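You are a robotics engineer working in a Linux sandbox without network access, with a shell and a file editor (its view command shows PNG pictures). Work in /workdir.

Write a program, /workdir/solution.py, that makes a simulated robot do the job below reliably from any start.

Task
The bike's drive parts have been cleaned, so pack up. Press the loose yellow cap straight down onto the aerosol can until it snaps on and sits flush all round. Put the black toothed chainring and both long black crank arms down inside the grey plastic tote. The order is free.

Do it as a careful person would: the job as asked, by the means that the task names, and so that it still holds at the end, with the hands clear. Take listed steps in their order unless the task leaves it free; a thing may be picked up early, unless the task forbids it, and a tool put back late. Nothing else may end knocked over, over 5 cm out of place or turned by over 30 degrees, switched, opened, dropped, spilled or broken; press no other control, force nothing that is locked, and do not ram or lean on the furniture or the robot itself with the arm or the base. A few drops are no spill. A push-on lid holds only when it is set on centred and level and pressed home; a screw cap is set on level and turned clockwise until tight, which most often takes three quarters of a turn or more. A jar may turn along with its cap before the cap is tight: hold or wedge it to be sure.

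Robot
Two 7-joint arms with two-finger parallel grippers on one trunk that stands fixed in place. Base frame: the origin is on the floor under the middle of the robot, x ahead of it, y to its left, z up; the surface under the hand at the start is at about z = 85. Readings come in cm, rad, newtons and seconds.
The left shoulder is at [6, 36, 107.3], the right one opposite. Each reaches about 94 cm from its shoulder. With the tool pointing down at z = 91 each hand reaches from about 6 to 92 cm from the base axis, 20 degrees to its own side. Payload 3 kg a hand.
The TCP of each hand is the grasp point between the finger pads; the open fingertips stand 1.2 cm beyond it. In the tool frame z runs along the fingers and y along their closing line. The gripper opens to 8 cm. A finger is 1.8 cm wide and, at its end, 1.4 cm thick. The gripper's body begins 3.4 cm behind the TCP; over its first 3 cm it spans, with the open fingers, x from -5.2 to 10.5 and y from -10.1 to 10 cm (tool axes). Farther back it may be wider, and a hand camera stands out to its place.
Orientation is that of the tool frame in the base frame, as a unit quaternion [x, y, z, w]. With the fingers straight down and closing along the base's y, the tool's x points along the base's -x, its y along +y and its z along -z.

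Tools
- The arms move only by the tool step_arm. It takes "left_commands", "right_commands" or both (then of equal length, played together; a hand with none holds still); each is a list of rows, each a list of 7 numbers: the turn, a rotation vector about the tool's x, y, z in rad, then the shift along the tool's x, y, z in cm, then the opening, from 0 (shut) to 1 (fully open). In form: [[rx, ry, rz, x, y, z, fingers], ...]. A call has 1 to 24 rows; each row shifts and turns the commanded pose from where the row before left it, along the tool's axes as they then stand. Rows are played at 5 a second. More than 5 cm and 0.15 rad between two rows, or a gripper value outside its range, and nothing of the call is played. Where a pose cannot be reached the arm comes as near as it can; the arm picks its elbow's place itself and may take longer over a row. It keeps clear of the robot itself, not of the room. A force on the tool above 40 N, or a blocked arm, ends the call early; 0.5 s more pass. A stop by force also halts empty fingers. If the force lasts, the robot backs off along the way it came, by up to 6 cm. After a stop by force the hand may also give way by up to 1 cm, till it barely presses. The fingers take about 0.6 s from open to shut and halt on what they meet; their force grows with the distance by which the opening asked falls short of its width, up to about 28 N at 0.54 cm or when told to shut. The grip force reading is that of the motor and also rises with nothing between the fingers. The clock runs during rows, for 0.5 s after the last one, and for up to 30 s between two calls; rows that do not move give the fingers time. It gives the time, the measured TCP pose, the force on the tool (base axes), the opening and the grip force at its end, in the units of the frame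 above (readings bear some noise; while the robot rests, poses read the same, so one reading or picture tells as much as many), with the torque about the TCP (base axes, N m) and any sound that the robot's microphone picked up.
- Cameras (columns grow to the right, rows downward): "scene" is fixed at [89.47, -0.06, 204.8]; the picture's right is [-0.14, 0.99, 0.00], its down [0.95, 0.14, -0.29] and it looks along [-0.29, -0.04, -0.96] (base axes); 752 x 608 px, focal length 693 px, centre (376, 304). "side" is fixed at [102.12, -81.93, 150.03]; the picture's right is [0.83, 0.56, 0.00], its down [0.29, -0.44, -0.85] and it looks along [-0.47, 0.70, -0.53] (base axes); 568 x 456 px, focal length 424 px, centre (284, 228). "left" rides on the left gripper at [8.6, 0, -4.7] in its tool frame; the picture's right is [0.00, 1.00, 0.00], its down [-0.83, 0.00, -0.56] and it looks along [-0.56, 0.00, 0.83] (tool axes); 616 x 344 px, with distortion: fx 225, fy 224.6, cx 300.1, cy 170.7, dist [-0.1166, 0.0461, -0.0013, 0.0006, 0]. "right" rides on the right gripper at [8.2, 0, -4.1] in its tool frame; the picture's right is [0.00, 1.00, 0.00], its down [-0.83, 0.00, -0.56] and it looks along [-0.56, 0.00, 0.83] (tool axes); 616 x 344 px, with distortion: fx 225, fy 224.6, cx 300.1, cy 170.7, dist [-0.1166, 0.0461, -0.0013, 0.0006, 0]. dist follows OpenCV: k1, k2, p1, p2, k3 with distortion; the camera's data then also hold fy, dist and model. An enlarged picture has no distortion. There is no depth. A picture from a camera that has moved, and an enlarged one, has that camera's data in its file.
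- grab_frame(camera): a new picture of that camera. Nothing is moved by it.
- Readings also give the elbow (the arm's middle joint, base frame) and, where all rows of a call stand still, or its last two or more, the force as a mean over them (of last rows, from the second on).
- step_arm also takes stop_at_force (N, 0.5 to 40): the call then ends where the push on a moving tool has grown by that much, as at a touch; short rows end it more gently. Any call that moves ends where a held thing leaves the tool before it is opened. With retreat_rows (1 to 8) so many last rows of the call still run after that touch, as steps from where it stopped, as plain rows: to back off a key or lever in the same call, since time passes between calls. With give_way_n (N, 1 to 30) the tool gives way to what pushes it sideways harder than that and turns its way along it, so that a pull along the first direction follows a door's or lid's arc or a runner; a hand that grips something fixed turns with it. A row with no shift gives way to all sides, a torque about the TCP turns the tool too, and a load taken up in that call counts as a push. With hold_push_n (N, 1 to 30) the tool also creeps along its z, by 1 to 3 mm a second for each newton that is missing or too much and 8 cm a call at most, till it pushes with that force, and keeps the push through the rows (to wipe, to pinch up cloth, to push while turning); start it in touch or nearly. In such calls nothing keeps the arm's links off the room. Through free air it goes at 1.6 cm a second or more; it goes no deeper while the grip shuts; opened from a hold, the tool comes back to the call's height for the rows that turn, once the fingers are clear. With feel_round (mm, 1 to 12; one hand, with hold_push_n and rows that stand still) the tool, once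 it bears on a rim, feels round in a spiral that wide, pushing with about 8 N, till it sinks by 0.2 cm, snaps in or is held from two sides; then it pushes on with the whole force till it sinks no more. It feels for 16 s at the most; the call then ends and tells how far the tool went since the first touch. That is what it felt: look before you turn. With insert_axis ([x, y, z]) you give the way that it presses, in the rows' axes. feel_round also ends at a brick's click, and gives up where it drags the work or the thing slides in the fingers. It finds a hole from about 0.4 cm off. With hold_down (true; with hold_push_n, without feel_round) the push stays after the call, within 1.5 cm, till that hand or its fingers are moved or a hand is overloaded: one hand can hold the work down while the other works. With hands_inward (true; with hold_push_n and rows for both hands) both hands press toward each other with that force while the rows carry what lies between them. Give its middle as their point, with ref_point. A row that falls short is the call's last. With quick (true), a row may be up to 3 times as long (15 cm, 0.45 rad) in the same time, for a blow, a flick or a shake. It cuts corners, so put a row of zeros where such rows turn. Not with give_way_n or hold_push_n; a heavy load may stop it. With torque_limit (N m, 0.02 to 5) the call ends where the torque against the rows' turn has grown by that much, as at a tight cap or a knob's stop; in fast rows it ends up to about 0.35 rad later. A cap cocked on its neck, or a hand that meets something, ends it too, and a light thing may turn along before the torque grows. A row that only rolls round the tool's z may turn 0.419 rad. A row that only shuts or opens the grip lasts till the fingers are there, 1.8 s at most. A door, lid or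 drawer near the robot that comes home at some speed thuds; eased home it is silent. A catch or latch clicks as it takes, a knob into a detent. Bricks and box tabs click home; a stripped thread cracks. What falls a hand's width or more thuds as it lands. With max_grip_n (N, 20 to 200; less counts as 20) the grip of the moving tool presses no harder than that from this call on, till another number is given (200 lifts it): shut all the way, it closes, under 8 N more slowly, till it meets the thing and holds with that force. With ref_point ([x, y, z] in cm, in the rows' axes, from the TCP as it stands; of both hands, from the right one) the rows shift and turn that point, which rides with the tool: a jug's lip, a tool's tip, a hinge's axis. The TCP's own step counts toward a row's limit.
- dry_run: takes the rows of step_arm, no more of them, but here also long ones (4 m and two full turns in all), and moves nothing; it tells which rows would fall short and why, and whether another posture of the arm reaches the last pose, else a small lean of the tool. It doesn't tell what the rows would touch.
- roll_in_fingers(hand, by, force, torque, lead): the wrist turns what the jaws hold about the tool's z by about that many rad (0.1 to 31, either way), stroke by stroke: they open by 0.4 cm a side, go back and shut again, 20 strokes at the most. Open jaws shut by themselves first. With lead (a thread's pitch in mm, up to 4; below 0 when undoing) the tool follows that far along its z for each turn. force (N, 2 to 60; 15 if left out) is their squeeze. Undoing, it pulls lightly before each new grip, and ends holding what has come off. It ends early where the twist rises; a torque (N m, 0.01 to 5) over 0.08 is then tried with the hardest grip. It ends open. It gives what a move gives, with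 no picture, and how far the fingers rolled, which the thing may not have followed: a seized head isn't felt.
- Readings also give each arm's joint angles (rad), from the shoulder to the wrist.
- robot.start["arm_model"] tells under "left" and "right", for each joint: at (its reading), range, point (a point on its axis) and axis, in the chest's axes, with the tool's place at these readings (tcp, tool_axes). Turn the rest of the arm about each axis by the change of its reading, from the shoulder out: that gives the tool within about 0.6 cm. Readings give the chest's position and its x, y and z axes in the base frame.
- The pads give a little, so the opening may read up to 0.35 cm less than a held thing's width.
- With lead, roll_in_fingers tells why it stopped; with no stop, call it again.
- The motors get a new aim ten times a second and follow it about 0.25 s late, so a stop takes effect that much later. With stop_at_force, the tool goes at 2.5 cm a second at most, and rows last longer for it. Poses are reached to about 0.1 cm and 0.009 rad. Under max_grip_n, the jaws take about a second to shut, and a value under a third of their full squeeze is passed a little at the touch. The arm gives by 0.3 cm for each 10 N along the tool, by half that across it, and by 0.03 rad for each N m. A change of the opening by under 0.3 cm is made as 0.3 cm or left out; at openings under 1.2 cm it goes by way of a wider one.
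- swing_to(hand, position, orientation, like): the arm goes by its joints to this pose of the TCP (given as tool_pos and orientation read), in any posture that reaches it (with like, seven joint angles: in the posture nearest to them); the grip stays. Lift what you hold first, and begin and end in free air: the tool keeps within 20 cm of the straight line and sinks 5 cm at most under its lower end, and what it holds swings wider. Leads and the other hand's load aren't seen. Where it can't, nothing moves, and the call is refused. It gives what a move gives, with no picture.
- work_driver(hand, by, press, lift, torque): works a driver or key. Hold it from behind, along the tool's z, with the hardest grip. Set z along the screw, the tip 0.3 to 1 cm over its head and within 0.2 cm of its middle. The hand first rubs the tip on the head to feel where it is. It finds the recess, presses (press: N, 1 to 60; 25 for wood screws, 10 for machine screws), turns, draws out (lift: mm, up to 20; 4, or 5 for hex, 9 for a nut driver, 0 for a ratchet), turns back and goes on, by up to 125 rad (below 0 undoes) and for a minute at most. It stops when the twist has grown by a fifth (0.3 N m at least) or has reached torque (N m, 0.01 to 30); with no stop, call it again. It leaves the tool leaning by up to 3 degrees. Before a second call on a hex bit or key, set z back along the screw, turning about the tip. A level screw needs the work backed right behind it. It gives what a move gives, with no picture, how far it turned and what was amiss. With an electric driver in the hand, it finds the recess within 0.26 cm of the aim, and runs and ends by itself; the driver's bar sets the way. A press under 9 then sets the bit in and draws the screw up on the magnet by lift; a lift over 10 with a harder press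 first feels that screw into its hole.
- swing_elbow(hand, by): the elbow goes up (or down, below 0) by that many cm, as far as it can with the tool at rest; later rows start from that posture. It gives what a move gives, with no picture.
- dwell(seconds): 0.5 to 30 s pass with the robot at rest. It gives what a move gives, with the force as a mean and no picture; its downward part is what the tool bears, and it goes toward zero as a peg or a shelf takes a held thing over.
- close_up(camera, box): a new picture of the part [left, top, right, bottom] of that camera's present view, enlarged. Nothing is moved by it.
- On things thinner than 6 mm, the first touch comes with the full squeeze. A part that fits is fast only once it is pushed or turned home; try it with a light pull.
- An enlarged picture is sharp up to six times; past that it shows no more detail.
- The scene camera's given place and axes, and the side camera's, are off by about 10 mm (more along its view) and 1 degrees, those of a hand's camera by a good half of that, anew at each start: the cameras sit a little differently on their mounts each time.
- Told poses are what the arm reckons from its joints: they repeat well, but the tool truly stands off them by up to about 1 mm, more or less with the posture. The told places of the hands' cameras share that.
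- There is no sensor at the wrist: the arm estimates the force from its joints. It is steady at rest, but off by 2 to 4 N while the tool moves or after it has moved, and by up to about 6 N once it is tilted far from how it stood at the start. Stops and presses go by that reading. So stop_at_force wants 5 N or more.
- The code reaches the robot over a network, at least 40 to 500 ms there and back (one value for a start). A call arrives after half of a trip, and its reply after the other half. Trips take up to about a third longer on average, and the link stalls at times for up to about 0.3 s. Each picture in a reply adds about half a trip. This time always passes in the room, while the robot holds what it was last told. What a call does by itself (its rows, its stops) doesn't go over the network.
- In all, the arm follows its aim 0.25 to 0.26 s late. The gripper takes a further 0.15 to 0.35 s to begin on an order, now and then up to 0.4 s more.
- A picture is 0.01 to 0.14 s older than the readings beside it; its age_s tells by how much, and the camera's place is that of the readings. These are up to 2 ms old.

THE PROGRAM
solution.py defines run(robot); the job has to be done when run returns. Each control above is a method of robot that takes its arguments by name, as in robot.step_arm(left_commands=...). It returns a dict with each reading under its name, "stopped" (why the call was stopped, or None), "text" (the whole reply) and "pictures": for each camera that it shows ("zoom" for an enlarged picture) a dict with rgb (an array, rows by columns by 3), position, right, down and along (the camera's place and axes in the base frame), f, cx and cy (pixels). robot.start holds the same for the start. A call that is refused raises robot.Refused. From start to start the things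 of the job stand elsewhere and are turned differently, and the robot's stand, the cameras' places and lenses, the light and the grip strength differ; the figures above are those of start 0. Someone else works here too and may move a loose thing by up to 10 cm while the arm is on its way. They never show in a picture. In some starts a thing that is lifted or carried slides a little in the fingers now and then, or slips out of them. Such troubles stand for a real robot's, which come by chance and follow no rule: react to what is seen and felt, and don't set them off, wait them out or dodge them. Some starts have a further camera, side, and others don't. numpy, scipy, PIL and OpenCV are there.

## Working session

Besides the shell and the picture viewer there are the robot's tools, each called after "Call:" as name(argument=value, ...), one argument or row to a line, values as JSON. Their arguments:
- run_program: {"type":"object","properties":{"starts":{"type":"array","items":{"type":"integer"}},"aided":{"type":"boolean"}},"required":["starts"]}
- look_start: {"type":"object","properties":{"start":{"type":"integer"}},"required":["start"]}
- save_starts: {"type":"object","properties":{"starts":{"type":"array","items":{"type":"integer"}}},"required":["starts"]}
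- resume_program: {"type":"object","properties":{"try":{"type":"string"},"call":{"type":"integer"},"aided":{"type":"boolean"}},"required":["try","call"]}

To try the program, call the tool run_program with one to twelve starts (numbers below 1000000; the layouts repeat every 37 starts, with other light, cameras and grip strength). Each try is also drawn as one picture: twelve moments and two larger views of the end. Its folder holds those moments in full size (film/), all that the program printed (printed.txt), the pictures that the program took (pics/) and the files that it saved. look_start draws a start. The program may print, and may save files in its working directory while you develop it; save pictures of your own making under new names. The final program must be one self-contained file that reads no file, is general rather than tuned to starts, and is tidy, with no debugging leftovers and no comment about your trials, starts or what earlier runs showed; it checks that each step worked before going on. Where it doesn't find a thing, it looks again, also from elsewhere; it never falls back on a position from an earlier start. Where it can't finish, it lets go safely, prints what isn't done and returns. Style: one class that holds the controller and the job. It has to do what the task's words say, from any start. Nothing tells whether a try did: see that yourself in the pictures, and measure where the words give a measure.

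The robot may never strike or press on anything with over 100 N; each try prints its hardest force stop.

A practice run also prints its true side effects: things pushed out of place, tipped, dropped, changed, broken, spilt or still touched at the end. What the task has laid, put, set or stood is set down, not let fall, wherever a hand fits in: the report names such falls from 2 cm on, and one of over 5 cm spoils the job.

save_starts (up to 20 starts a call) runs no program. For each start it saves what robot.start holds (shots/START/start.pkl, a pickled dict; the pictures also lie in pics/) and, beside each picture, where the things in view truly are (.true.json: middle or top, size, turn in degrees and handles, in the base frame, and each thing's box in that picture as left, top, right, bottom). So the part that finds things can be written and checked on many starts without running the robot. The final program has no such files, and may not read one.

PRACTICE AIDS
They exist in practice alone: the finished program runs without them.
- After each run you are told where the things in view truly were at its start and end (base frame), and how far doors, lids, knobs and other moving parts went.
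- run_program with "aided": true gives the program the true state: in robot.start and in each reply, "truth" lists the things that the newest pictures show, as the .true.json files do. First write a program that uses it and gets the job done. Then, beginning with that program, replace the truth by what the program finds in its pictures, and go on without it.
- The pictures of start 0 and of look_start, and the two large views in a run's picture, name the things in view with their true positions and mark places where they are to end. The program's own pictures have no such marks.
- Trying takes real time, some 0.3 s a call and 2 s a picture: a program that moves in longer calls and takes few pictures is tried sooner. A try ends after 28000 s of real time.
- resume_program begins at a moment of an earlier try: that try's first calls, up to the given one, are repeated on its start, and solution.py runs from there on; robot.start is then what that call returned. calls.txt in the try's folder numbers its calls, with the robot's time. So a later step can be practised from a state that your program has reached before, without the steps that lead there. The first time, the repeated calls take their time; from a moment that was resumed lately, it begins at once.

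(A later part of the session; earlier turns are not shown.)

```bash
cd /workdir/dev; wc core.py; sed -n 1,420p core.py
```

```text
 1082  6652 56482 core.py
"""Cap the aerosol can, and pack the chainring and both crank arms into the tote.

Lengths are in cm and angles in degrees, joint angles in rad. Poses are 4 x 4
matrices in the base frame. A thing's pose has its origin on the surface under
its middle; a crank's x runs from its boss to its pedal hole, the tote's x along
its long side.
"""
import itertools

import cv2
import numpy as np
from scipy import fft, ndimage
from scipy.optimize import least_squares
from scipy.spatial.transform import Rotation

SIDE = {"left": 1, "right": -1}
OTHER = {"left": "right", "right": "left"}
FULL_GAP = 8.0
TRAVEL_HEIGHT = 28.0
HOVER = 15.0
TOUCH_FORCE, CAREFUL_FORCE, PRESS_FORCE = 7.0, 10.0, 26.0
EASY_RISK, MOST_RISK = 6.0, 25.0
ATTEMPTS = 6

# The things of the job.
TOTE_HALF, TOTE_HEIGHT, TOTE_LIP, TOTE_FLOOR = np.array([20.0, 15.0]), 18.0, 1.15, 0.4
CAN_RADIUS, CAN_SHOULDER, CAN_HEIGHT, CAP_SEAT = 3.3, 12.6, 16.2, 13.0
CAP_HEIGHT = 4.55
CAP_PROFILE = ((3.3, 0.0), (3.3, 4.2), (3.0, CAP_HEIGHT))  # radius, height
RING_RADIUS, RING_HOLE = 9.6, 2.15
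CRANK_BALANCE = -1.3
HEIGHT = {"ring": 2.1, "crank": 2.4, "cap": CAP_HEIGHT, "can": CAP_SEAT + CAP_HEIGHT}
PARTS = ("ring", "crank 1", "crank 2")
LEAST_SCORE = {"ring": 0.6, "crank": 0.66, "cap": 0.7, "tote": 0.33, "can": 0.15}

# How each thing is taken: the TCP's height over the bench, its distance from there when the fingertips are
# still clear of the thing, the gap on the way in, the gap asked to hold it, the gaps that show it is held,
# and the gap that frees it. The ring is held from inside its centre hole.
GRIP = {"cap": {"height": 3.15, "clear": 4.0, "open": 8.0, "shut": 0.0, "holds": (5.0, 7.2), "free": 8.0},
        "ring": {"height": 1.7, "clear": 3.0, "open": 0.0, "shut": 8.0, "holds": (0.7, 2.6), "free": 0.0},
        "crank": {"height": 1.55, "clear": 4.0, "open": 5.0, "shut": 0.0, "holds": (1.2, 4.2), "free": 4.4}}
# The pitches of the hand at which each thing can be taken, with their costs.
PITCHES = {"cap": {0: 0.0, -7: 0.1, -13: 0.4, -19: 0.8, -26: 1.5, -33: 3.0, 7: 0.4, 13: 1.0},
           "ring": {0: 0.0, -10: 2.0, -18: 4.0},
           "crank": {-18: 0.0, -10: 0.3, 0: 0.6, -25: 0.8, 10: 0.8, 18: 1.0, -32: 1.8}}

# The robot as spheres. The hand's are x, y, z, radius in the tool frame; the forearm's are
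# the distance back from the wrist, the distance toward the other arm, and the radius; the shoulder's
# and the elbow's are the place along the joint's axis and the radius.
HAND_SPHERES = np.array(
    [[0, y, -5.5, 2.2] for y in np.linspace(-8.2, 8.2, 7)]
    + [[0, y, -8.6, 2.8] for y in np.linspace(-7.6, 7.6, 5)]
    + [[-3.7, 0, -6.3, 1.9], [-3.7, 0, -8.3, 1.9], [5, 0, -8, 1.2]]
    + [[0, y, -13, 2.6] for y in (-6.5, 6.5)]
    + [[0, 0, z, 4.6] for z in (-14, -18, -22, -27)])
FINGER_SPHERES = np.array([[0, 0.7, 0.3, 0.9], [0, 1.2, -1.4, 1.1], [0, 1.7, -2.9, 1.2]])
FOREARM_SPHERES = np.array([[0, -2.5, 5.0], [0, 1, 5.1], [0, 4.5, 5.3], [0, 7.5, 5.3], [7, 8.5, 4.2],
                            [13, 8.5, 3.5], [19, 7, 4], [25, 2, 6], [31, 0, 6]])
SHOULDER_SPHERES = np.array([[-9.0, 5.7], [9.0, 5.7]])
ELBOW_SPHERES = np.array([[-6.0, 6.6], [-2.0, 6.6], [2.0, 6.6], [6.0, 6.6]])

# Views of the bench: the point looked at, the tool's yaw and pitch, and the distance.
SURVEY = {
    "left": [(46, 24, 0, -30, 55), (60, 28, 0, 0, 42), (48, 24, -90, -15, 44), (60, 26, -180, -25, 42),
             (70, 12, -135, -10, 42), (38, 12, -135, -25, 45)],
    "right": [(42, -16, 0, -30, 60), (78, -18, 0, 0, 45), (72, -24, 90, -15, 42), (78, -18, 180, -34, 42),
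              (86, -18, 180, -58, 42)]}
AREA_MIDDLE, AREA_REACH = np.array([62.0, 0.0]), np.array([50.0, 70.0])


def shift(x=0.0, y=0.0, z=0.0):
    pose = np.eye(4)
    pose[:3, 3] = x, y, z
    return pose


def turn(axis, degrees):
    pose = np.eye(4)
    pose[:3, :3] = Rotation.from_euler(axis, degrees, degrees=True).as_matrix()
    return pose


def pointing_down(yaw=0.0, pitch=0.0, roll=0.0):
    """The tool with its camera facing along yaw; a positive pitch swings the fingers that way too."""
    return turn("z", yaw) @ turn("y", -pitch) @ turn("x", roll) @ np.diag([-1.0, 1.0, -1.0, 1.0])


def apply(pose, points):
    return points @ pose[:3, :3].T + pose[:3, 3]


def heading(pose):
    return np.degrees(np.arctan2(pose[1, 0], pose[0, 0]))


def apart(a, b):
    """The distance and the angle between two poses."""
    angle = Rotation.from_matrix(a[:3, :3].T @ b[:3, :3]).magnitude()
    return np.linalg.norm(a[:3, 3] - b[:3, 3]), np.degrees(angle)


def grid(middle, reach, step, z):
    """Points on a level plane, indexed by x and y."""
    nx, ny = np.round(np.broadcast_to(reach, 2) / step).astype(int)
    x, y = np.meshgrid(np.arange(-nx, nx + 1), np.arange(-ny, ny + 1), indexing="ij")
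    return np.stack([middle[0] + step * x, middle[1] + step * y, np.full(x.shape, z)], -1)


def circle(radius, z, count=120):
    angles = np.linspace(0, 2 * np.pi, count, endpoint=False)
    return np.stack([radius * np.cos(angles), radius * np.sin(angles), np.full(count, z)], -1)


def outline(kind, x, y):
    """The signed distance from a thing's outline, seen from above in its own frame."""
    if kind == "tote":
        corner = 2.0
        dx, dy = abs(x) - TOTE_HALF[0] + corner, abs(y) - TOTE_HALF[1] + corner
        return np.hypot(np.maximum(dx, 0), np.maximum(dy, 0)) + np.minimum(np.maximum(dx, dy), 0) - corner
    if kind == "crank":
        spine = np.clip(x, -8.45, 8.9)
        return np.hypot(x - spine, y) - np.interp(spine, [-7, 0, 5, 8.9], [1.8, 1.5, 1.27, 1.35])
    return np.hypot(x, y) - (RING_RADIUS if kind == "ring" else CAN_RADIUS)


def template(kind, x, y):
    """How a thing looks from above in the picture channel that shows it; nan where that is open."""
    d, r = outline(kind, x, y), np.hypot(x, y)
    if kind == "tote":
        return np.select([d > 1.5, d > 0, d > -TOTE_LIP, d > -3.5], [np.nan, 0, 1, 0], np.nan)
    if kind == "crank":
        return np.select([np.hypot(x - 8.8, y) < 0.8, d < 0, d < 1.2], [np.nan, 0, 1], np.nan)
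    if kind == "ring":
        return np.select([r < RING_HOLE, r < 4.8, r < 7.6, r < 8.9, r < 9.8, r < 11], [1, 0, 0.5, 0, 0.6, 1], np.nan)
    if kind == "hub":
        return np.select([r < RING_HOLE, r < 3.0], [1, 0], np.nan)
    return np.select([r < 2.8, r < 4.8, r < 5.8], [1, np.nan, 0], np.nan)


def core(kind):
    """Points well inside a thing, in its own frame."""
    if kind == "crank":
        return grid((-0.5, 0), (8, 0.5), 0.5, 1.3).reshape(-1, 3)
    circles = {"ring": ((2.7, 1.9), (3.9, 1.9)), "cap": ((2.6, 0.7), (2.6, 3.8))}[kind]
    return np.vstack([circle(radius, z) for radius, z in circles])


def grasps(kind, pitch):
    """The tool poses at which a thing can be taken with a pitch of the hand, in its own frame, and their costs."""
    height, poses, costs = GRIP[kind]["height"], [], []
    if kind == "crank":
        for offset, yaw, roll in itertools.product((0, -1, 1, -2, 2), (0, 180), (0, -5, 5, -11, 11)):
            lift = 0.54 * np.sin(np.radians(abs(pitch))) + 2.4 * np.sin(np.radians(abs(roll)))
            poses.append(shift(CRANK_BALANCE + offset, 0, height + lift) @ pointing_down(yaw, pitch, roll))
            costs.append(0.3 * offset ** 2 + 0.02 * roll ** 2)
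    else:
        poses = [shift(z=height) @ pointing_down(yaw, pitch) for yaw in range(0, 360, 10)]
        costs = np.zeros(len(poses))
    return np.array(poses), np.add(costs, PITCHES[kind][pitch])


def backed_off(kind, poses, distance):
    """Tool poses on the way in to a thing: straight down for the cap, else along the fingers."""
    return shift(z=distance) @ poses if kind == "cap" else poses @ shift(z=-distance)


def way_in(kind, poses):
    return [backed_off(kind, poses, share * HOVER) for share in (0.25, 0.6, 1.0)]


def way_from_above(poses):
    return [shift(z=height) @ poses for height in (4, 8, 13, 20)]


def beside_can(poses):
    """From tool poses with the cap on the can, those from which the hand's camera sees both."""
    return shift(z=7) @ poses @ shift(x=-3.5)


def way_onto_can(poses):
    return [shift(z=4) @ poses, beside_can(poses)]


class Setback(Exception):
    """A step did not work out; the thing is looked for again and the step repeated."""


class Packer:
    """The controller and the job."""

    def __init__(self, robot):
        self.robot = robot
        self.state = dict(robot.start)
        self.arms = robot.start["arm_model"]
        self.chest = np.array(robot.start["chest position"], float)
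        self.gap = {hand: FULL_GAP for hand in SIDE}
        self.mount = {}  # each hand camera's pose in its tool frame
        for hand in SIDE:
            picture = robot.start["pictures"][hand]
            told = np.eye(4)
            told[:3] = np.column_stack([picture[k] for k in ("right", "down", "along", "position")])
            self.mount[hand] = np.linalg.inv(self.pose(hand)) @ told
        self.bench = 85.0
        self.clutter = None
        self.places = {}  # the latest pose of each thing, by name
        self.done = set()  # the names of the things that are where they belong
        self.held = None  # the hand that holds a thing, its name, and its pose in the tool frame
        self.calibrated = set()
        self.surveys = 0
        self.heard = []
        self.rays = {}

    # ------------------------------------------------------------------ readings

    def call(self, control, **arguments):
        reply = getattr(self.robot, control)(**arguments)
        self.state.update(reply)
        if reply.get("heard"):
            self.heard.append(str(reply["heard"]))
        return reply

    def pose(self, hand):
        pose = shift(*self.state[hand + "_tool_pos"])
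        pose[:3, :3] = Rotation.from_quat(self.state[hand + "_orientation"]).as_matrix()
        return pose

    def joints(self, hand):
        return np.array(self.state[hand + "_joint angles"], float)

    def width(self, hand):
        return self.state[hand + "_finger_gap"]

    # ------------------------------------------------------------------ kinematics and clearance

    def forward(self, hand, q):
        """Tool poses, joint points and joint axes for rows of joint angles."""
        arm, q = self.arms[hand], np.atleast_2d(q)
        rot, offset = np.tile(np.eye(3), (len(q), 1, 1)), np.tile(self.chest, (len(q), 1))
        points, axes = [], []
        for j, (axis, point) in enumerate(zip(np.array(arm["axis"]), np.array(arm["point"]))):
            points.append(rot @ point + offset)
            axes.append(rot @ axis)
            rot = rot @ Rotation.from_rotvec(np.outer(q[:, j] - arm["at"][j], axis)).as_matrix()
            offset = points[-1] - rot @ point
        poses = np.tile(np.eye(4), (len(q), 1, 1))
        poses[:, :3, :3] = rot @ np.array(arm["tool_axes"]).T
        poses[:, :3, 3] = rot @ np.array(arm["tcp"]) + offset
        return poses, np.stack(points, 1), np.stack(axes, 1)

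    def solve(self, hand, poses, seed=None, elbow=0.0):
        """Joint angles for tool poses, and whether each is reached with room to spare."""
        arm, poses = self.arms[hand], np.reshape(poses, (-1, 4, 4))
        low, high = np.array(arm["range"]).T
        low, high = low + 0.08, high - 0.08
        low[3] = 0.7  # short of the stretched elbow
        if seed is None:
            way = poses[:, :3, 3] - self.chest - arm["point"][0]
            q = np.tile([0, 0.4, 0, 1.6, 0, 2.0, 0], (len(poses), 1))
            q[:, 0] = np.arctan2(way[:, 1], way[:, 0]) * arm["axis"][0][2] - elbow
            q[:, 2] = elbow
            now, _, axes = self.forward(hand, q)
            q[:, 6] = np.arctan2((np.cross(now[:, :3, 1], poses[:, :3, 1]) * axes[:, 6]).sum(1),
                                 (now[:, :3, 1] * poses[:, :3, 1]).sum(1))
        else:
            q = np.broadcast_to(seed, (len(poses), 7)).copy()
        lever = 30.0
        for _ in range(14):
            now, points, axes = self.forward(hand, q)
            twist = Rotation.from_matrix(poses[:, :3, :3] @ now[:, :3, :3].transpose(0, 2, 1)).as_rotvec()
            error = np.hstack([poses[:, :3, 3] - now[:, :3, 3], lever * twist])
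            jacobian = np.concatenate([np.cross(axes, now[:, None, :3, 3] - points), lever * axes], 2)
            gram = jacobian.transpose(0, 2, 1) @ jacobian + np.eye(6)
            step = (jacobian @ np.linalg.solve(gram, error[..., None]))[..., 0]
            q += step / np.maximum(1, abs(step).max(1, keepdims=True) / 0.4)
            q[:, :6] = np.clip(q[:, :6], low[:6] - 0.05, high[:6] + 0.05)
        middle = (low[6] + high[6]) / 2
        q[:, 6] = (q[:, 6] - middle + np.pi) % (2 * np.pi) + middle - np.pi
        return q, (np.linalg.norm(error, axis=1) < 0.1) & ((q >= low) & (q <= high)).all(1)

    def spheres(self, hand, q, gap):
        """Centres and radii of the spheres round an arm; the first six are its fingers, the last two its shoulder."""
        poses, points, axes = self.forward(hand, q)
        finger = FINGER_SPHERES + [0, gap / 2, 0, 0]
        camera = np.append(apply(self.mount[hand], np.array([0, 0, -1.3])), 2.2)
        local = np.vstack([finger, finger * [1, -1, 1, 1], HAND_SPHERES, camera])
        on_hand = poses[:, None, :3, 3] + local[:, :3] @ poses[:, :3, :3].transpose(0, 2, 1)
        on_arm = (points[:, None, 5] + FOREARM_SPHERES[:, :1] * SIDE[hand] * axes[:, None, 4]
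                  - FOREARM_SPHERES[:, 1:2] * SIDE[hand] * axes[:, None, 5])
        on_shoulder = points[:, None, 1] + SHOULDER_SPHERES[:, :1] * axes[:, None, 1]
        on_elbow = points[:, None, 3] + ELBOW_SPHERES[:, :1] * axes[:, None, 3]
        return (np.concatenate([on_hand, on_arm, on_elbow, on_shoulder], 1),
                np.concatenate([part[:, -1] for part in (local, FOREARM_SPHERES, ELBOW_SPHERES, SHOULDER_SPHERES)]))

    def edge_distance(self, name, points):
        """The signed distance of points from a named thing's outline, seen from above."""
        local = apply(np.linalg.inv(self.places[name]), points)
        return outline(name.split()[0], local[..., 0], local[..., 1])

    def height_map(self, *without):
        """The heights of the clutter and of the job's loose things, on a 1 cm grid."""
        cells, heights = grid(AREA_MIDDLE, AREA_REACH, 1.0, self.bench), self.clutter.copy()
        heights[self.edge_distance("tote", cells) < 1.5] = 0
        for name in self.places.keys() - {"tote", *without}:
            inside = -self.edge_distance(name, cells)
            heights[inside > 0] = HEIGHT[name.split()[0]]
            if name == "can" and name not in self.done:
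                heights[inside > 0] = np.interp(inside[inside > 0], [0, 2], [CAN_SHOULDER, CAN_HEIGHT])
        return heights

    def height_at(self, heights, points):
        index = np.moveaxis(points[..., :2] - AREA_MIDDLE + AREA_REACH, -1, 0)
        return ndimage.map_coordinates(heights, index, order=1, mode="nearest")

    def distance_field(self, *without):
        """The distance from the nearest thing on the bench, on a 1 cm grid."""
        free = np.arange(32) + 0.5 > self.height_map(*without)[..., None]
        return ndimage.distance_transform_edt(free) - ndimage.distance_transform_edt(~free) + 0.5 - free

    def risk(self, hand, q, gap, field):
        """A cost for postures that come near the bench, the tote or the things that stand about."""
        centres, radii = self.spheres(hand, q, gap)
        height = centres[..., 2] - self.bench
        across = abs(self.edge_distance("tote", centres) + TOTE_LIP / 2) - TOTE_LIP / 2 - 0.1
        tote = (np.hypot(np.maximum(across, 0), np.maximum(height - TOTE_HEIGHT, 0)) - radii).min(1)
        floor = (height - radii)[:, 6:].min(1)
        index = np.concatenate([centres[..., :2] - AREA_MIDDLE + AREA_REACH, height[..., None] - 0.5], -1)
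        things = ndimage.map_coordinates(field, np.moveaxis(index, -1, 0), order=1, mode="nearest") - radii
        return (5 * np.maximum(1.5 - tote, 0) ** 2 + 10 * np.maximum(2.9 - floor, 0) ** 2
                + 3 * np.maximum(1.2 - things[:, 6:-2].min(1), 0) ** 2
                + 3 * np.maximum(0.4 - things[:, :6].min(1), 0) ** 2)

    def choose(self, hands, poses, costs, gap, field, approach, elbows=(0.0,)):
        """The cheapest of some tool poses, with the risk on the way in: cost, hand, index, joints.

        approach gives the poses on the way in, for an array of final poses.
        """
        poses, best = np.array(poses), (np.inf, None, None, None)
        for hand, elbow in itertools.product(hands, elbows):
            q, reached = self.solve(hand, poses, elbow=elbow)
            keep = np.flatnonzero(reached)
            if not len(keep):
                continue
            q = q[keep]
            base = (np.array(costs)[keep] + 0.4 * abs(elbow) + 6 * np.maximum(1.0 - q[:, 3], 0)
                    + 0.08 * np.maximum(-SIDE[hand] * poses[keep, 1, 3], 0) + 0.05 * abs(q[:, 6]))
            risk = self.risk(hand, q, gap, field)
            order = np.argsort(base + risk)[:120]
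            keep, q, base, risk = keep[order], q[order], base[order], risk[order]
            on_way = q
            for stage in approach(poses[keep]):
                on_way, reached = self.solve(hand, stage, seed=on_way)
                risk = np.where(reached, np.maximum(risk, self.risk(hand, on_way, gap, field)), np.inf)
            k = np.argmin(base + risk)
            if base[k] + risk[k] < best[0]:
                best = (base[k] + risk[k], hand, keep[k], q[k])
        return best

    # ------------------------------------------------------------------ motion

    def follow(self, hand, path, **options):
        """Play a list of tool poses as rows; tell why the arm stopped early, if it did."""
        rows, last = [], self.pose(hand)
        for pose in path:
            step, last = np.linalg.inv(last) @ pose, pose
            rotation = Rotation.from_matrix(step[:3, :3]).as_rotvec()
            rows.append([*rotation.tolist(), *step[:3, 3].tolist(), self.gap[hand] / FULL_GAP])
        for first in range(0, len(rows), 24):
            stopped = self.call("step_arm", **{hand + "_commands": rows[first:first + 24]}, **options)["stopped"]
            if stopped:
                return stopped
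        return None

    def line(self, hand, goal, step=3.5, **options):
        """Move the tool straight to a pose; tell why it stopped early, if it did."""
        start = self.pose(hand)
        distance, angle = apart(start, goal)
        rotation = Rotation.from_matrix(start[:3, :3].T @ goal[:3, :3]).as_rotvec()
        count, path = int(max(distance / step, angle / 7)) + 1, []
        for share in np.arange(1, count + 1) / count:
            path.append(start + share * (goal - start))
            path[-1][:3, :3] = start[:3, :3] @ Rotation.from_rotvec(share * rotation).as_matrix()
        return self.follow(hand, path, **options)

    def reach(self, hand, goal, tolerance=0.5, **options):
        """Move straight to a pose that is to be reached freely."""
        for _ in range(3):
            stopped = self.line(hand, goal, **options)
            if stopped:
                raise Setback(stopped)
            distance, angle = apart(self.pose(hand), goal)
            if distance < tolerance and angle < 1.5:
                return
        if distance > 1 or angle > 4:
            raise Setback("the %s hand fell short" % hand)

    def raised(self, hand, pose, q):
        """A pose lifted to travel height, and drawn in as far as the arm needs; with its joints."""
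        rise = max(self.bench + TRAVEL_HEIGHT - pose[2, 3], 0)
        inward = (self.chest + self.arms[hand]["point"][0] - pose[:3, 3])[:2]
        poses = [shift(*(pull * inward / np.linalg.norm(inward)), rise) @ pose for pull in range(0, 21, 2)]
        joints, reached = self.solve(hand, poses, seed=q)
        k = np.argmax(reached) if rise > 0.5 else 0
        return poses[k], joints[k]

    def rise(self, hand):
        """Lift the tool to travel height."""
        top, _ = self.raised(hand, self.pose(hand), self.joints(hand))
        if top[2, 3] > self.pose(hand)[2, 3] + 1.5:
            stopped = self.line(hand, top)
            if stopped:
                raise Setback(stopped)

    def travel(self, hand, goal, q):
        """Go over everything on the bench to above a pose, in the posture of the joint angles q."""
        self.rise(hand)
        top, q = self.raised(hand, goal, q)
        start, here = self.joints(hand), self.pose(hand)
        for count in itertools.count(2):
            shares = np.arange(1, count + 1) / count
            path = self.forward(hand, start + np.outer(shares, q - start))[0]
```

```bash
cd /workdir/dev; sed -n 420,780p core.py
```

```text
            path = self.forward(hand, start + np.outer(shares, q - start))[0]
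            path[:, 2, 3] = np.maximum(path[:, 2, 3], min(here[2, 3], top[2, 3]))
            path[-1] = top
            steps = np.array([apart(a, b) for a, b in zip([here, *path], path)])
            if (steps < [4.0, 8.0]).all():
                break
        stopped = self.follow(hand, path)
        if stopped:
            raise Setback(stopped)
        if abs(self.joints(hand) - q).max() > 0.12:
            try:
                self.call("swing_to", hand=hand, position=top[:3, 3].tolist(), like=q.tolist(),
                          orientation=Rotation.from_matrix(top[:3, :3]).as_quat().tolist())
            except self.robot.Refused:
                if apart(self.pose(hand), top)[0] > 2:
                    raise Setback("the %s arm finds no way" % hand)

    def go(self, hand, goal, q):
        """Bring the tool to a pose in free air, with the other arm out of the way."""
        self.park(OTHER[hand])
        q = self.solve(hand, goal, seed=q)[0][0]
        distance, angle = apart(self.pose(hand), goal)
        if distance > 4 or angle > 15 or abs(self.joints(hand) - q).max() > 0.6:
            self.travel(hand, goal, q)
        self.reach(hand, goal)

    def park(self, hand, aside=52.0):
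        """Move an arm to its own side, with its camera facing the middle of the bench."""
        goal = shift(38, aside * SIDE[hand], self.bench + 48) @ pointing_down(-90 * SIDE[hand], 4)
        if apart(self.pose(hand), goal)[0] > 3:
            self.travel(hand, goal, self.solve(hand, goal)[0][0])

    def fingers(self, hand, gap):
        """Drive the fingers toward a gap; tell the gap at which they stand."""
        if gap != self.gap[hand]:
            self.gap[hand] = gap
            self.follow(hand, [self.pose(hand)] * 3)
        return self.width(hand)

    # ------------------------------------------------------------------ pictures

    def snap(self, hand):
        view = dict(self.call("grab_frame", camera=hand)["pictures"][hand])
        view.update(hand=hand, tool=self.pose(hand),
                    arms={h: (self.joints(h), self.width(h)) for h in SIDE})
        return view

    def camera(self, view):
        return view["tool"] @ self.mount[view["hand"]]

    def project(self, view, points):
        """The pixels at which a view shows points of the base frame."""
        local = apply(np.linalg.inv(self.camera(view)), points)
        depth = np.maximum(local[..., 2], 1e-3)
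        x, y = np.clip(local[..., 0] / depth, -5, 5), np.clip(local[..., 1] / depth, -5, 5)
        k1, k2, p1, p2, k3 = view.get("dist", np.zeros(5))
        r2 = x * x + y * y
        gain = 1 + r2 * (k1 + r2 * (k2 + r2 * k3))
        x, y = x * gain + 2 * p1 * x * y + p2 * (r2 + 2 * x * x), y * gain + p1 * (r2 + 2 * y * y) + 2 * p2 * x * y
        return np.stack([view["cx"] + view["f"] * x, view["cy"] + view.get("fy", view["f"]) * y], -1)

    def pixel_rays(self, view):
        """The unit ray of each pixel, in the camera's frame."""
        if view["hand"] not in self.rays:
            rows, columns = view["rgb"].shape[:2]
            pixels = np.stack(np.meshgrid(np.arange(columns), np.arange(rows)), -1).reshape(-1, 1, 2)
            lens = np.array([[view["f"], 0, view["cx"]], [0, view.get("fy", view["f"]), view["cy"]], [0, 0, 1]])
            flat = cv2.undistortPointsIter(pixels.astype(float), lens, np.array(view.get("dist", np.zeros(5))),
                                           None, None, (cv2.TERM_CRITERIA_COUNT, 20, 0))
            rays = np.dstack([flat.reshape(rows, columns, 2), np.ones((rows, columns))])
            self.rays[view["hand"]] = rays / np.linalg.norm(rays, axis=2, keepdims=True)
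        return self.rays[view["hand"]]

    def sample(self, view, image, points):
        """The values of one of a view's images at points of the base frame; nan outside of it."""
        pixels = self.project(view, points).astype(np.float32).reshape(-1, 2)
        padded = np.pad(pixels, ((0, -len(pixels) % 1024), (0, 0))).reshape(-1, 1024, 2)
        values = cv2.remap(image, padded, None, cv2.INTER_LINEAR, borderValue=(np.nan,) * 4)
        return values.reshape(-1, *image.shape[2:])[:len(pixels)].reshape(*points.shape[:-1], *image.shape[2:])

    def develop(self, view):
        """Add the images that the finders work on, with the robot blanked out."""
        smooth = cv2.GaussianBlur(view["rgb"].astype(np.float32), (0, 0), 0.8)
        red, green, blue = np.moveaxis(smooth, 2, 0)
        warmth = np.log((red + 12) / (blue + 12))
        hue = (green - blue) / np.maximum(red - blue, 10)
        bench = (warmth > 0.5) & (red > 60) & (hue > 0.2) & (hue < 0.62)
        if bench.mean() > 0.03:
            level, usual_warmth, usual_hue = (np.median(image[bench]) for image in (red, warmth, hue))
        else:
            level, usual_warmth, usual_hue = 1.5 * np.median(red), 0.9, 0.47
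        warm = np.clip((warmth / usual_warmth - 0.4) / 0.3, 0, 1)
        grey = (1 - warm) * np.minimum(green / level, 1)
        ridge = cv2.morphologyEx(np.log(grey + 0.1), cv2.MORPH_TOPHAT,
                                 cv2.getStructuringElement(cv2.MORPH_ELLIPSE, (15, 15)))
        images = {
            "rgb_level": smooth / level,
            "bench": warm * np.clip((red / level - 0.25) / 0.1, 0, 1) * (abs(hue - usual_hue + 0.04) < 0.17),
            "light": np.clip(np.log(np.maximum(red / level, 0.01) / 0.18) / np.log(0.75 / 0.18), 0, 1),
            "grey": grey,
            "ridge": np.clip(ridge / 0.25, 0, 1),
            "yellow": np.clip((hue - usual_hue - 0.05) / 0.1, 0, 1) * np.clip(warmth / usual_warmth / 0.15 - 2.5, 0, 1)}
        balls = []
        for hand, (q, gap) in view["arms"].items():
            centres, radii = self.spheres(hand, q, gap)
            balls.append(np.column_stack([centres[0], radii + 0.35]))
        rays, hidden = self.pixel_rays(view).astype(np.float32), np.zeros(red.shape, bool)
        balls = np.vstack(balls)
        for centre, radius in zip(apply(np.linalg.inv(self.camera(view)), balls[:, :3]), balls[:, 3]):
            if centre[2] > 0 and centre @ centre > (radius + 2) ** 2:
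                hidden |= rays @ centre.astype(np.float32) > np.sqrt(centre @ centre - radius ** 2)
        for name, image in images.items():
            view[name] = image.astype(np.float32)
            view[name][hidden] = np.nan
        view["rgb_level"][ndimage.binary_dilation(ndimage.binary_opening(view["yellow"] > 0.5, iterations=4),
                                                  iterations=4)] = np.nan
        return view

    def look(self, hand):
        return self.develop(self.snap(hand))

    def look_at(self, hand, x, y, yaw, pitch, distance):
        """Take a picture of a point on the bench; none if the arm cannot get there."""
        tool = pointing_down(yaw, pitch)
        camera = tool @ self.mount[hand]
        goal = shift(*([x, y, self.bench] - distance * camera[:3, 2] - camera[:3, 3])) @ tool
        q, reached = self.solve(hand, goal)
        if not reached[0]:
            return None
        self.go(hand, goal, q[0])
        return self.snap(hand)

    def calibrate(self, hand, views):
        """Correct a hand camera's mount so that all views agree on the grain of the bench."""
        step, features = 0.15, []
        middle = np.mean([spot[:2] for spot in SURVEY[hand][1:]], 0)
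        points = grid(middle, 28, step, self.bench)
        finder = cv2.SIFT_create(3000, contrastThreshold=0.005, enable_precise_upscale=True)
        for view in views:
            self.develop(view)
            flat = np.nan_to_num(self.sample(view, view["rgb"][..., 1].astype(np.float32), points))
            mask = ndimage.uniform_filter(np.nan_to_num(self.sample(view, view["bench"], points)), 11) > 0.85
            keys, looks = finder.detectAndCompute(flat.astype(np.uint8), mask.astype(np.uint8))
            if len(keys) > 30:
                places = points[0, 0] + step * np.array([[key.pt[1], key.pt[0], 0] for key in keys])
                features.append((places[:, :2], looks, view["tool"], apply(np.linalg.inv(self.camera(view)), places)))
        pairs = []
        for (xy_a, looks_a, tool_a, rays_a), (xy_b, looks_b, tool_b, rays_b) in itertools.combinations(features, 2):
            near = (np.linalg.norm(xy_a[:, None] - xy_b, axis=2) < 7).astype(np.uint8)
            matches = [(m[0].queryIdx, m[0].trainIdx) for m in cv2.BFMatcher().knnMatch(looks_a, looks_b, 2, mask=near)
                       if len(m) == 2 and m[0].distance < 0.8 * m[1].distance]
            if len(matches) >= 25:
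                a, b = np.array(matches).T
                good = cv2.findHomography(xy_a[a], xy_b[b], cv2.RANSAC, 0.25)[1].ravel() > 0
                if good.sum() >= 25:
                    pairs.append((tool_a, rays_a[a[good]], tool_b, rays_b[b[good]]))
        if len(pairs) < 4:
            return False

        def mounted(x):
            return self.mount[hand] @ shift(*x[:3]) @ turn("xyz", x[3:6])

        def on_bench(camera, rays, z):
            rays = rays @ camera[:3, :3].T
            return camera[:2, 3] + rays[:, :2] * (z - camera[2, 3]) / rays[:, 2:]

        def misfit(x):
            mount = mounted(x)
            return np.concatenate([(on_bench(ta @ mount, a, x[6]) - on_bench(tb @ mount, b, x[6])).ravel()
                                   for ta, a, tb, b in pairs])

        fit = least_squares(misfit, [0, 0, 0, 0, 0, 0, self.bench], loss="soft_l1", f_scale=0.1)
        if np.median(abs(fit.fun)) > 0.15:
            return False
        self.mount[hand], self.bench = mounted(fit.x), fit.x[6]
        return True

    def carve(self, views):
        """Heights on the bench: space is free wherever some view sees bare bench through it."""
        levels = np.arange(16) + 0.5
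        cells = grid(AREA_MIDDLE, AREA_REACH, 1.0, self.bench)
        voxels = cells[:, :, None] + levels[:, None] * [0, 0, 1]
        solid = np.ones(voxels.shape[:3], bool)
        for view in views:
            solid &= ~(self.sample(view, view["bench"], voxels) > 0.8)
        solid[..., :5] = np.maximum.accumulate(solid[..., 4::-1], 2)[..., ::-1]  # fill under overhangs
        self.clutter = np.cumprod(solid, 2).sum(2).astype(float)

    # ------------------------------------------------------------------ finding things

    def match(self, views, kind, middle, reach, step, angles=(0,), top=2):
        """Correlate a thing's template with views laid flat at its height: points, scores, angles.

        At each point, the views that fit best count.
        """
        channel, height, size = {"tote": ("ridge", TOTE_HEIGHT, 26.0), "crank": ("light", 1.3, 11.6),
                                 "ring": ("light", 1.3, 11.0), "hub": ("light", 1.9, 3.1),
                                 "cap": ("yellow", 2.3, 6.0)}[kind]
        margin = int(size / step)
        patch = grid((0, 0), margin * step, step, 0.0)
        points = grid(middle, np.add(reach, margin * step), step, self.bench + height)
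        shape = [fft.next_fast_len(n, real=True) for n in points.shape[:2]]
        points_in = points[margin:-margin, margin:-margin]
        spectra = []
        for view in views:
            flat = self.sample(view, view[channel], points)
            seen, flat = np.isfinite(flat).astype(np.float32), np.nan_to_num(flat)
            spectra.append(fft.rfft2(np.array([seen, seen, seen, flat, flat, flat * flat]), shape))
        best, best_angle = np.full(points_in.shape[:2], -1.0), np.zeros(points_in.shape[:2])
        for angle in angles:
            local = apply(turn("z", -angle), patch)
            wanted = template(kind, local[..., 0], local[..., 1]).astype(np.float32)
            used, wanted = np.isfinite(wanted).astype(np.float32), np.nan_to_num(wanted)
            kernels = fft.rfft2(np.array([used, wanted, wanted * wanted]), shape).conj()[[0, 1, 2, 0, 1, 0]]
            scores = []
            for spectrum in spectra:
                sums = fft.irfft2(spectrum * kernels, shape)[:, :len(best), :best.shape[1]]
                t, tt, f, ft, ff = sums[1:] / np.maximum(sums[0], 1)
                spread = (np.maximum(tt - t * t, 0) + 0.003) * (np.maximum(ff - f * f, 0) + 0.003)
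                scores.append((ft - f * t) / np.sqrt(spread) * np.sqrt(np.maximum(sums[0], 0) / used.sum()))
            score = np.sort(scores, 0)[-top:].mean(0)
            best_angle[score > best] = angle
            best = np.maximum(best, score)
        return points_in, best, best_angle

    def can_scores(self, views, points, blur):
        """How well the can's edges show in the views if it stands at the points."""
        spokes, up, points, scores = circle(1, 0, 16), np.array([0, 0, 1.0]), points[..., None, :], []
        for view in views:
            side = np.cross(up, self.camera(view)[:3, 3] - points)
            side /= np.linalg.norm(side, axis=-1, keepdims=True)
            circles = np.broadcast_to(spokes, (*points.shape[:-2], 16, 3))
            out = np.concatenate([circles, circles, side.repeat(6, -2), -side.repeat(6, -2)], -2)
            radius = np.array([CAN_RADIUS] * 16 + [1.45] * 16 + [CAN_RADIUS] * 12)[:, None]
            height = np.array([CAN_SHOULDER] * 16 + [15.0] * 16 + [6, 7.5, 9, 10, 11, 12] * 2)[:, None]
            edge, along = points + radius * out + height * up, np.cross(up, out)
            along[..., 32:, :] = up
            across, lengthwise = (
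                np.minimum(np.linalg.norm(self.sample(view, view["rgb_level"], edge + blur * way)
                                          - self.sample(view, view["rgb_level"], edge - blur * way), axis=-1), 0.4)
                for way in (out, along))
            top = self.sample(view, view["grey"], points + 2.2 * spokes[::2] + 14 * up)
            metal = np.clip(np.nan_to_num(top).mean(-1) / 0.4, 0, 1)
            scores.append(np.nan_to_num(across - lengthwise).mean(-1) / 0.4 * metal)
        return np.sort(scores, 0)[-3:].mean(0)

    def find(self, name, views, near=None, reach=14.0):
        """The pose of a thing in the views, searched round a pose or all over; none if it doesn't show."""
        kind = name.split()[0]
        middle, reach = (AREA_MIDDLE, AREA_REACH) if near is None else (near[:2, 3], reach)
        if kind == "can":
            points = grid(middle, reach, 0.5 if near is None else 0.3, self.bench)
            scores, angles = np.zeros((2, *points.shape[:2]))
            tall = (self.height_at(self.clutter, points) > 3) | (near is not None)
            scores[tall] = self.can_scores(views, points[tall], 0.4)
        else:
            angles = {"tote": np.arange(0, 180, 2), "crank": np.arange(0, 360, 5)}.get(kind, (0,))
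            points, scores, angles = self.match(views, kind, middle, reach, 0.45, angles)
        if kind == "crank":
            cells = grid(AREA_MIDDLE, AREA_REACH, 1.0, self.bench)
            tall = self.clutter > 4
            if "tote" in self.places:
                tall &= self.edge_distance("tote", cells) > 3
            scores -= 0.5 * self.height_at(ndimage.uniform_filter(tall.astype(float), 9), points)
            for other in self.places.keys() & set(PARTS[1:]) - {name}:
                scores[self.edge_distance(other, points) < 0] = -1
        k = np.unravel_index(np.argmax(scores), scores.shape)
        middle, angle, self.score = points[k][:2], angles[k], scores[k]
        self.fine = 0
        if scores[k] < 0.8 * LEAST_SCORE[kind]:
            return None
        if kind == "can":
            points = grid(middle, 0.7, 0.05, self.bench)
            scores, angles = ndimage.gaussian_filter(self.can_scores(views, points, 0.17), 1), np.zeros(points.shape[:2])
        elif kind == "cap":
            rough = shift(*middle, self.bench)
            if near is None:
                return rough
            fitted, misfit = self.fit_cap(views[0], rough, lambda x: shift(x[0], x[1]) @ rough)
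            return fitted if misfit < 0.35 else None
        else:
            angles = (0,) if kind == "ring" else angle + np.arange(-4, 4.1, 1.0) / (2 if kind == "tote" else 1)
            points, scores, angles = self.match(views, "hub" if kind == "ring" else kind, middle, 1.2,
                                                {"tote": 0.2, "crank": 0.12, "ring": 0.06}[kind], angles)
        k = np.unravel_index(np.argmax(scores), scores.shape)
        self.fine = scores[k]
        if scores[k] < LEAST_SCORE[kind]:
            return None
        return shift(*points[k][:2], self.bench) @ turn("z", angles[k])

    def share(self, name, view, channel):
        """The share of a thing's core, at its known place, that stands out in one of a view's images."""
        values = self.sample(view, view[channel], apply(self.places[name], core(name.split()[0])))
        return (values > 0.5).sum() / max(np.isfinite(values).sum(), 10)

    def fit_cap(self, view, guess, motions):
        """Fit the cap's silhouette to the yellow patch where it is expected: its pose and the misfit.

        motions turns a vector of six small numbers into a pose of the cap.
        """
        spokes, model = circle(1, 0)[:, :2], np.vstack([circle(r, z) for r, z in CAP_PROFILE])
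        yellow = ndimage.binary_opening(view["yellow"] > 0.5, iterations=2)
        labels, count = ndimage.label(yellow)
        expected = np.zeros(yellow.shape, np.uint8)
        cv2.fillConvexPoly(expected, cv2.convexHull(self.project(view, apply(guess, model)).astype(np.int32)), 1)
        overlap = np.bincount(labels[expected > 0], minlength=count + 2)[1:]
        if overlap.max() < 0.3 * max(expected.sum(), 100):
            return None, np.inf
        patch = ndimage.binary_fill_holes(labels == 1 + np.argmax(overlap))
        clear = ndimage.binary_erosion(np.isfinite(view["yellow"]), iterations=3)
        sharp = ndimage.morphological_gradient(ndimage.uniform_filter(np.nan_to_num(view["yellow"]), 3), 5) > 0.7
        border = ndimage.binary_dilation(patch) & ~ndimage.binary_erosion(patch) & clear & sharp
        rays = self.pixel_rays(view)[border]
        if len(rays) < 40:
            return None, np.inf
        contour, from_base = rays[:, :2] / rays[:, 2:], np.linalg.inv(self.camera(view))
        distance = apply(from_base @ guess, model)[:, 2].mean()

        def misfit(x):
            local = apply(from_base @ motions(x), model)
            support = (local[:, :2] / np.maximum(local[:, 2:], 0.5) @ spokes.T).max(0)
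            return np.append((contour @ spokes.T - support).max(1) * distance, 0.01 * x)

        fit = least_squares(misfit, np.zeros(6), loss="cauchy", f_scale=0.07, diff_step=None)
        return motions(fit.x), np.percentile(abs(fit.fun), 70)

    def survey(self):
        """Look over the bench, each time from other places, and find what is still to be dealt with."""
        aside = 7.0 * np.array([np.cos(2.4 * self.surveys), np.sin(2.4 * self.surveys)]) * (self.surveys > 0)
        self.surveys += 1
        views = []
        for hand, spots in SURVEY.items():
            self.fingers(hand, FULL_GAP)
            own = [self.look_at(hand, x + aside[0], y + aside[1], *rest) for x, y, *rest in spots]
            own = [view for view in own if view]
            if hand not in self.calibrated and self.calibrate(hand, own):
                self.calibrated.add(hand)
            views += own
        views = [self.develop(view) for view in views]
        self.places = {name: pose for name, pose in self.places.items() if name in self.done}
        self.carve(views)
        for name in ("tote", "cap", "can", *PARTS):
            if name not in self.done:
                pose = self.find(name, views)
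                if pose is not None:
                    self.places[name] = pose
        cells = grid(AREA_MIDDLE, AREA_REACH, 1.0, self.bench)
        for name in self.places.keys() - {"tote"}:
            self.clutter[self.edge_distance(name, cells) < 1.2] = 0

    def locate(self, *names):
        """Make sure that the places of some things are known."""
        if not self.places.keys() >= set(names):
            if self.held:
                self.put_back()
            self.survey()
        for name in names:
            if name not in self.places:
                raise Setback("the %s is not to be seen" % name)

    def look_again(self, name, views):
```

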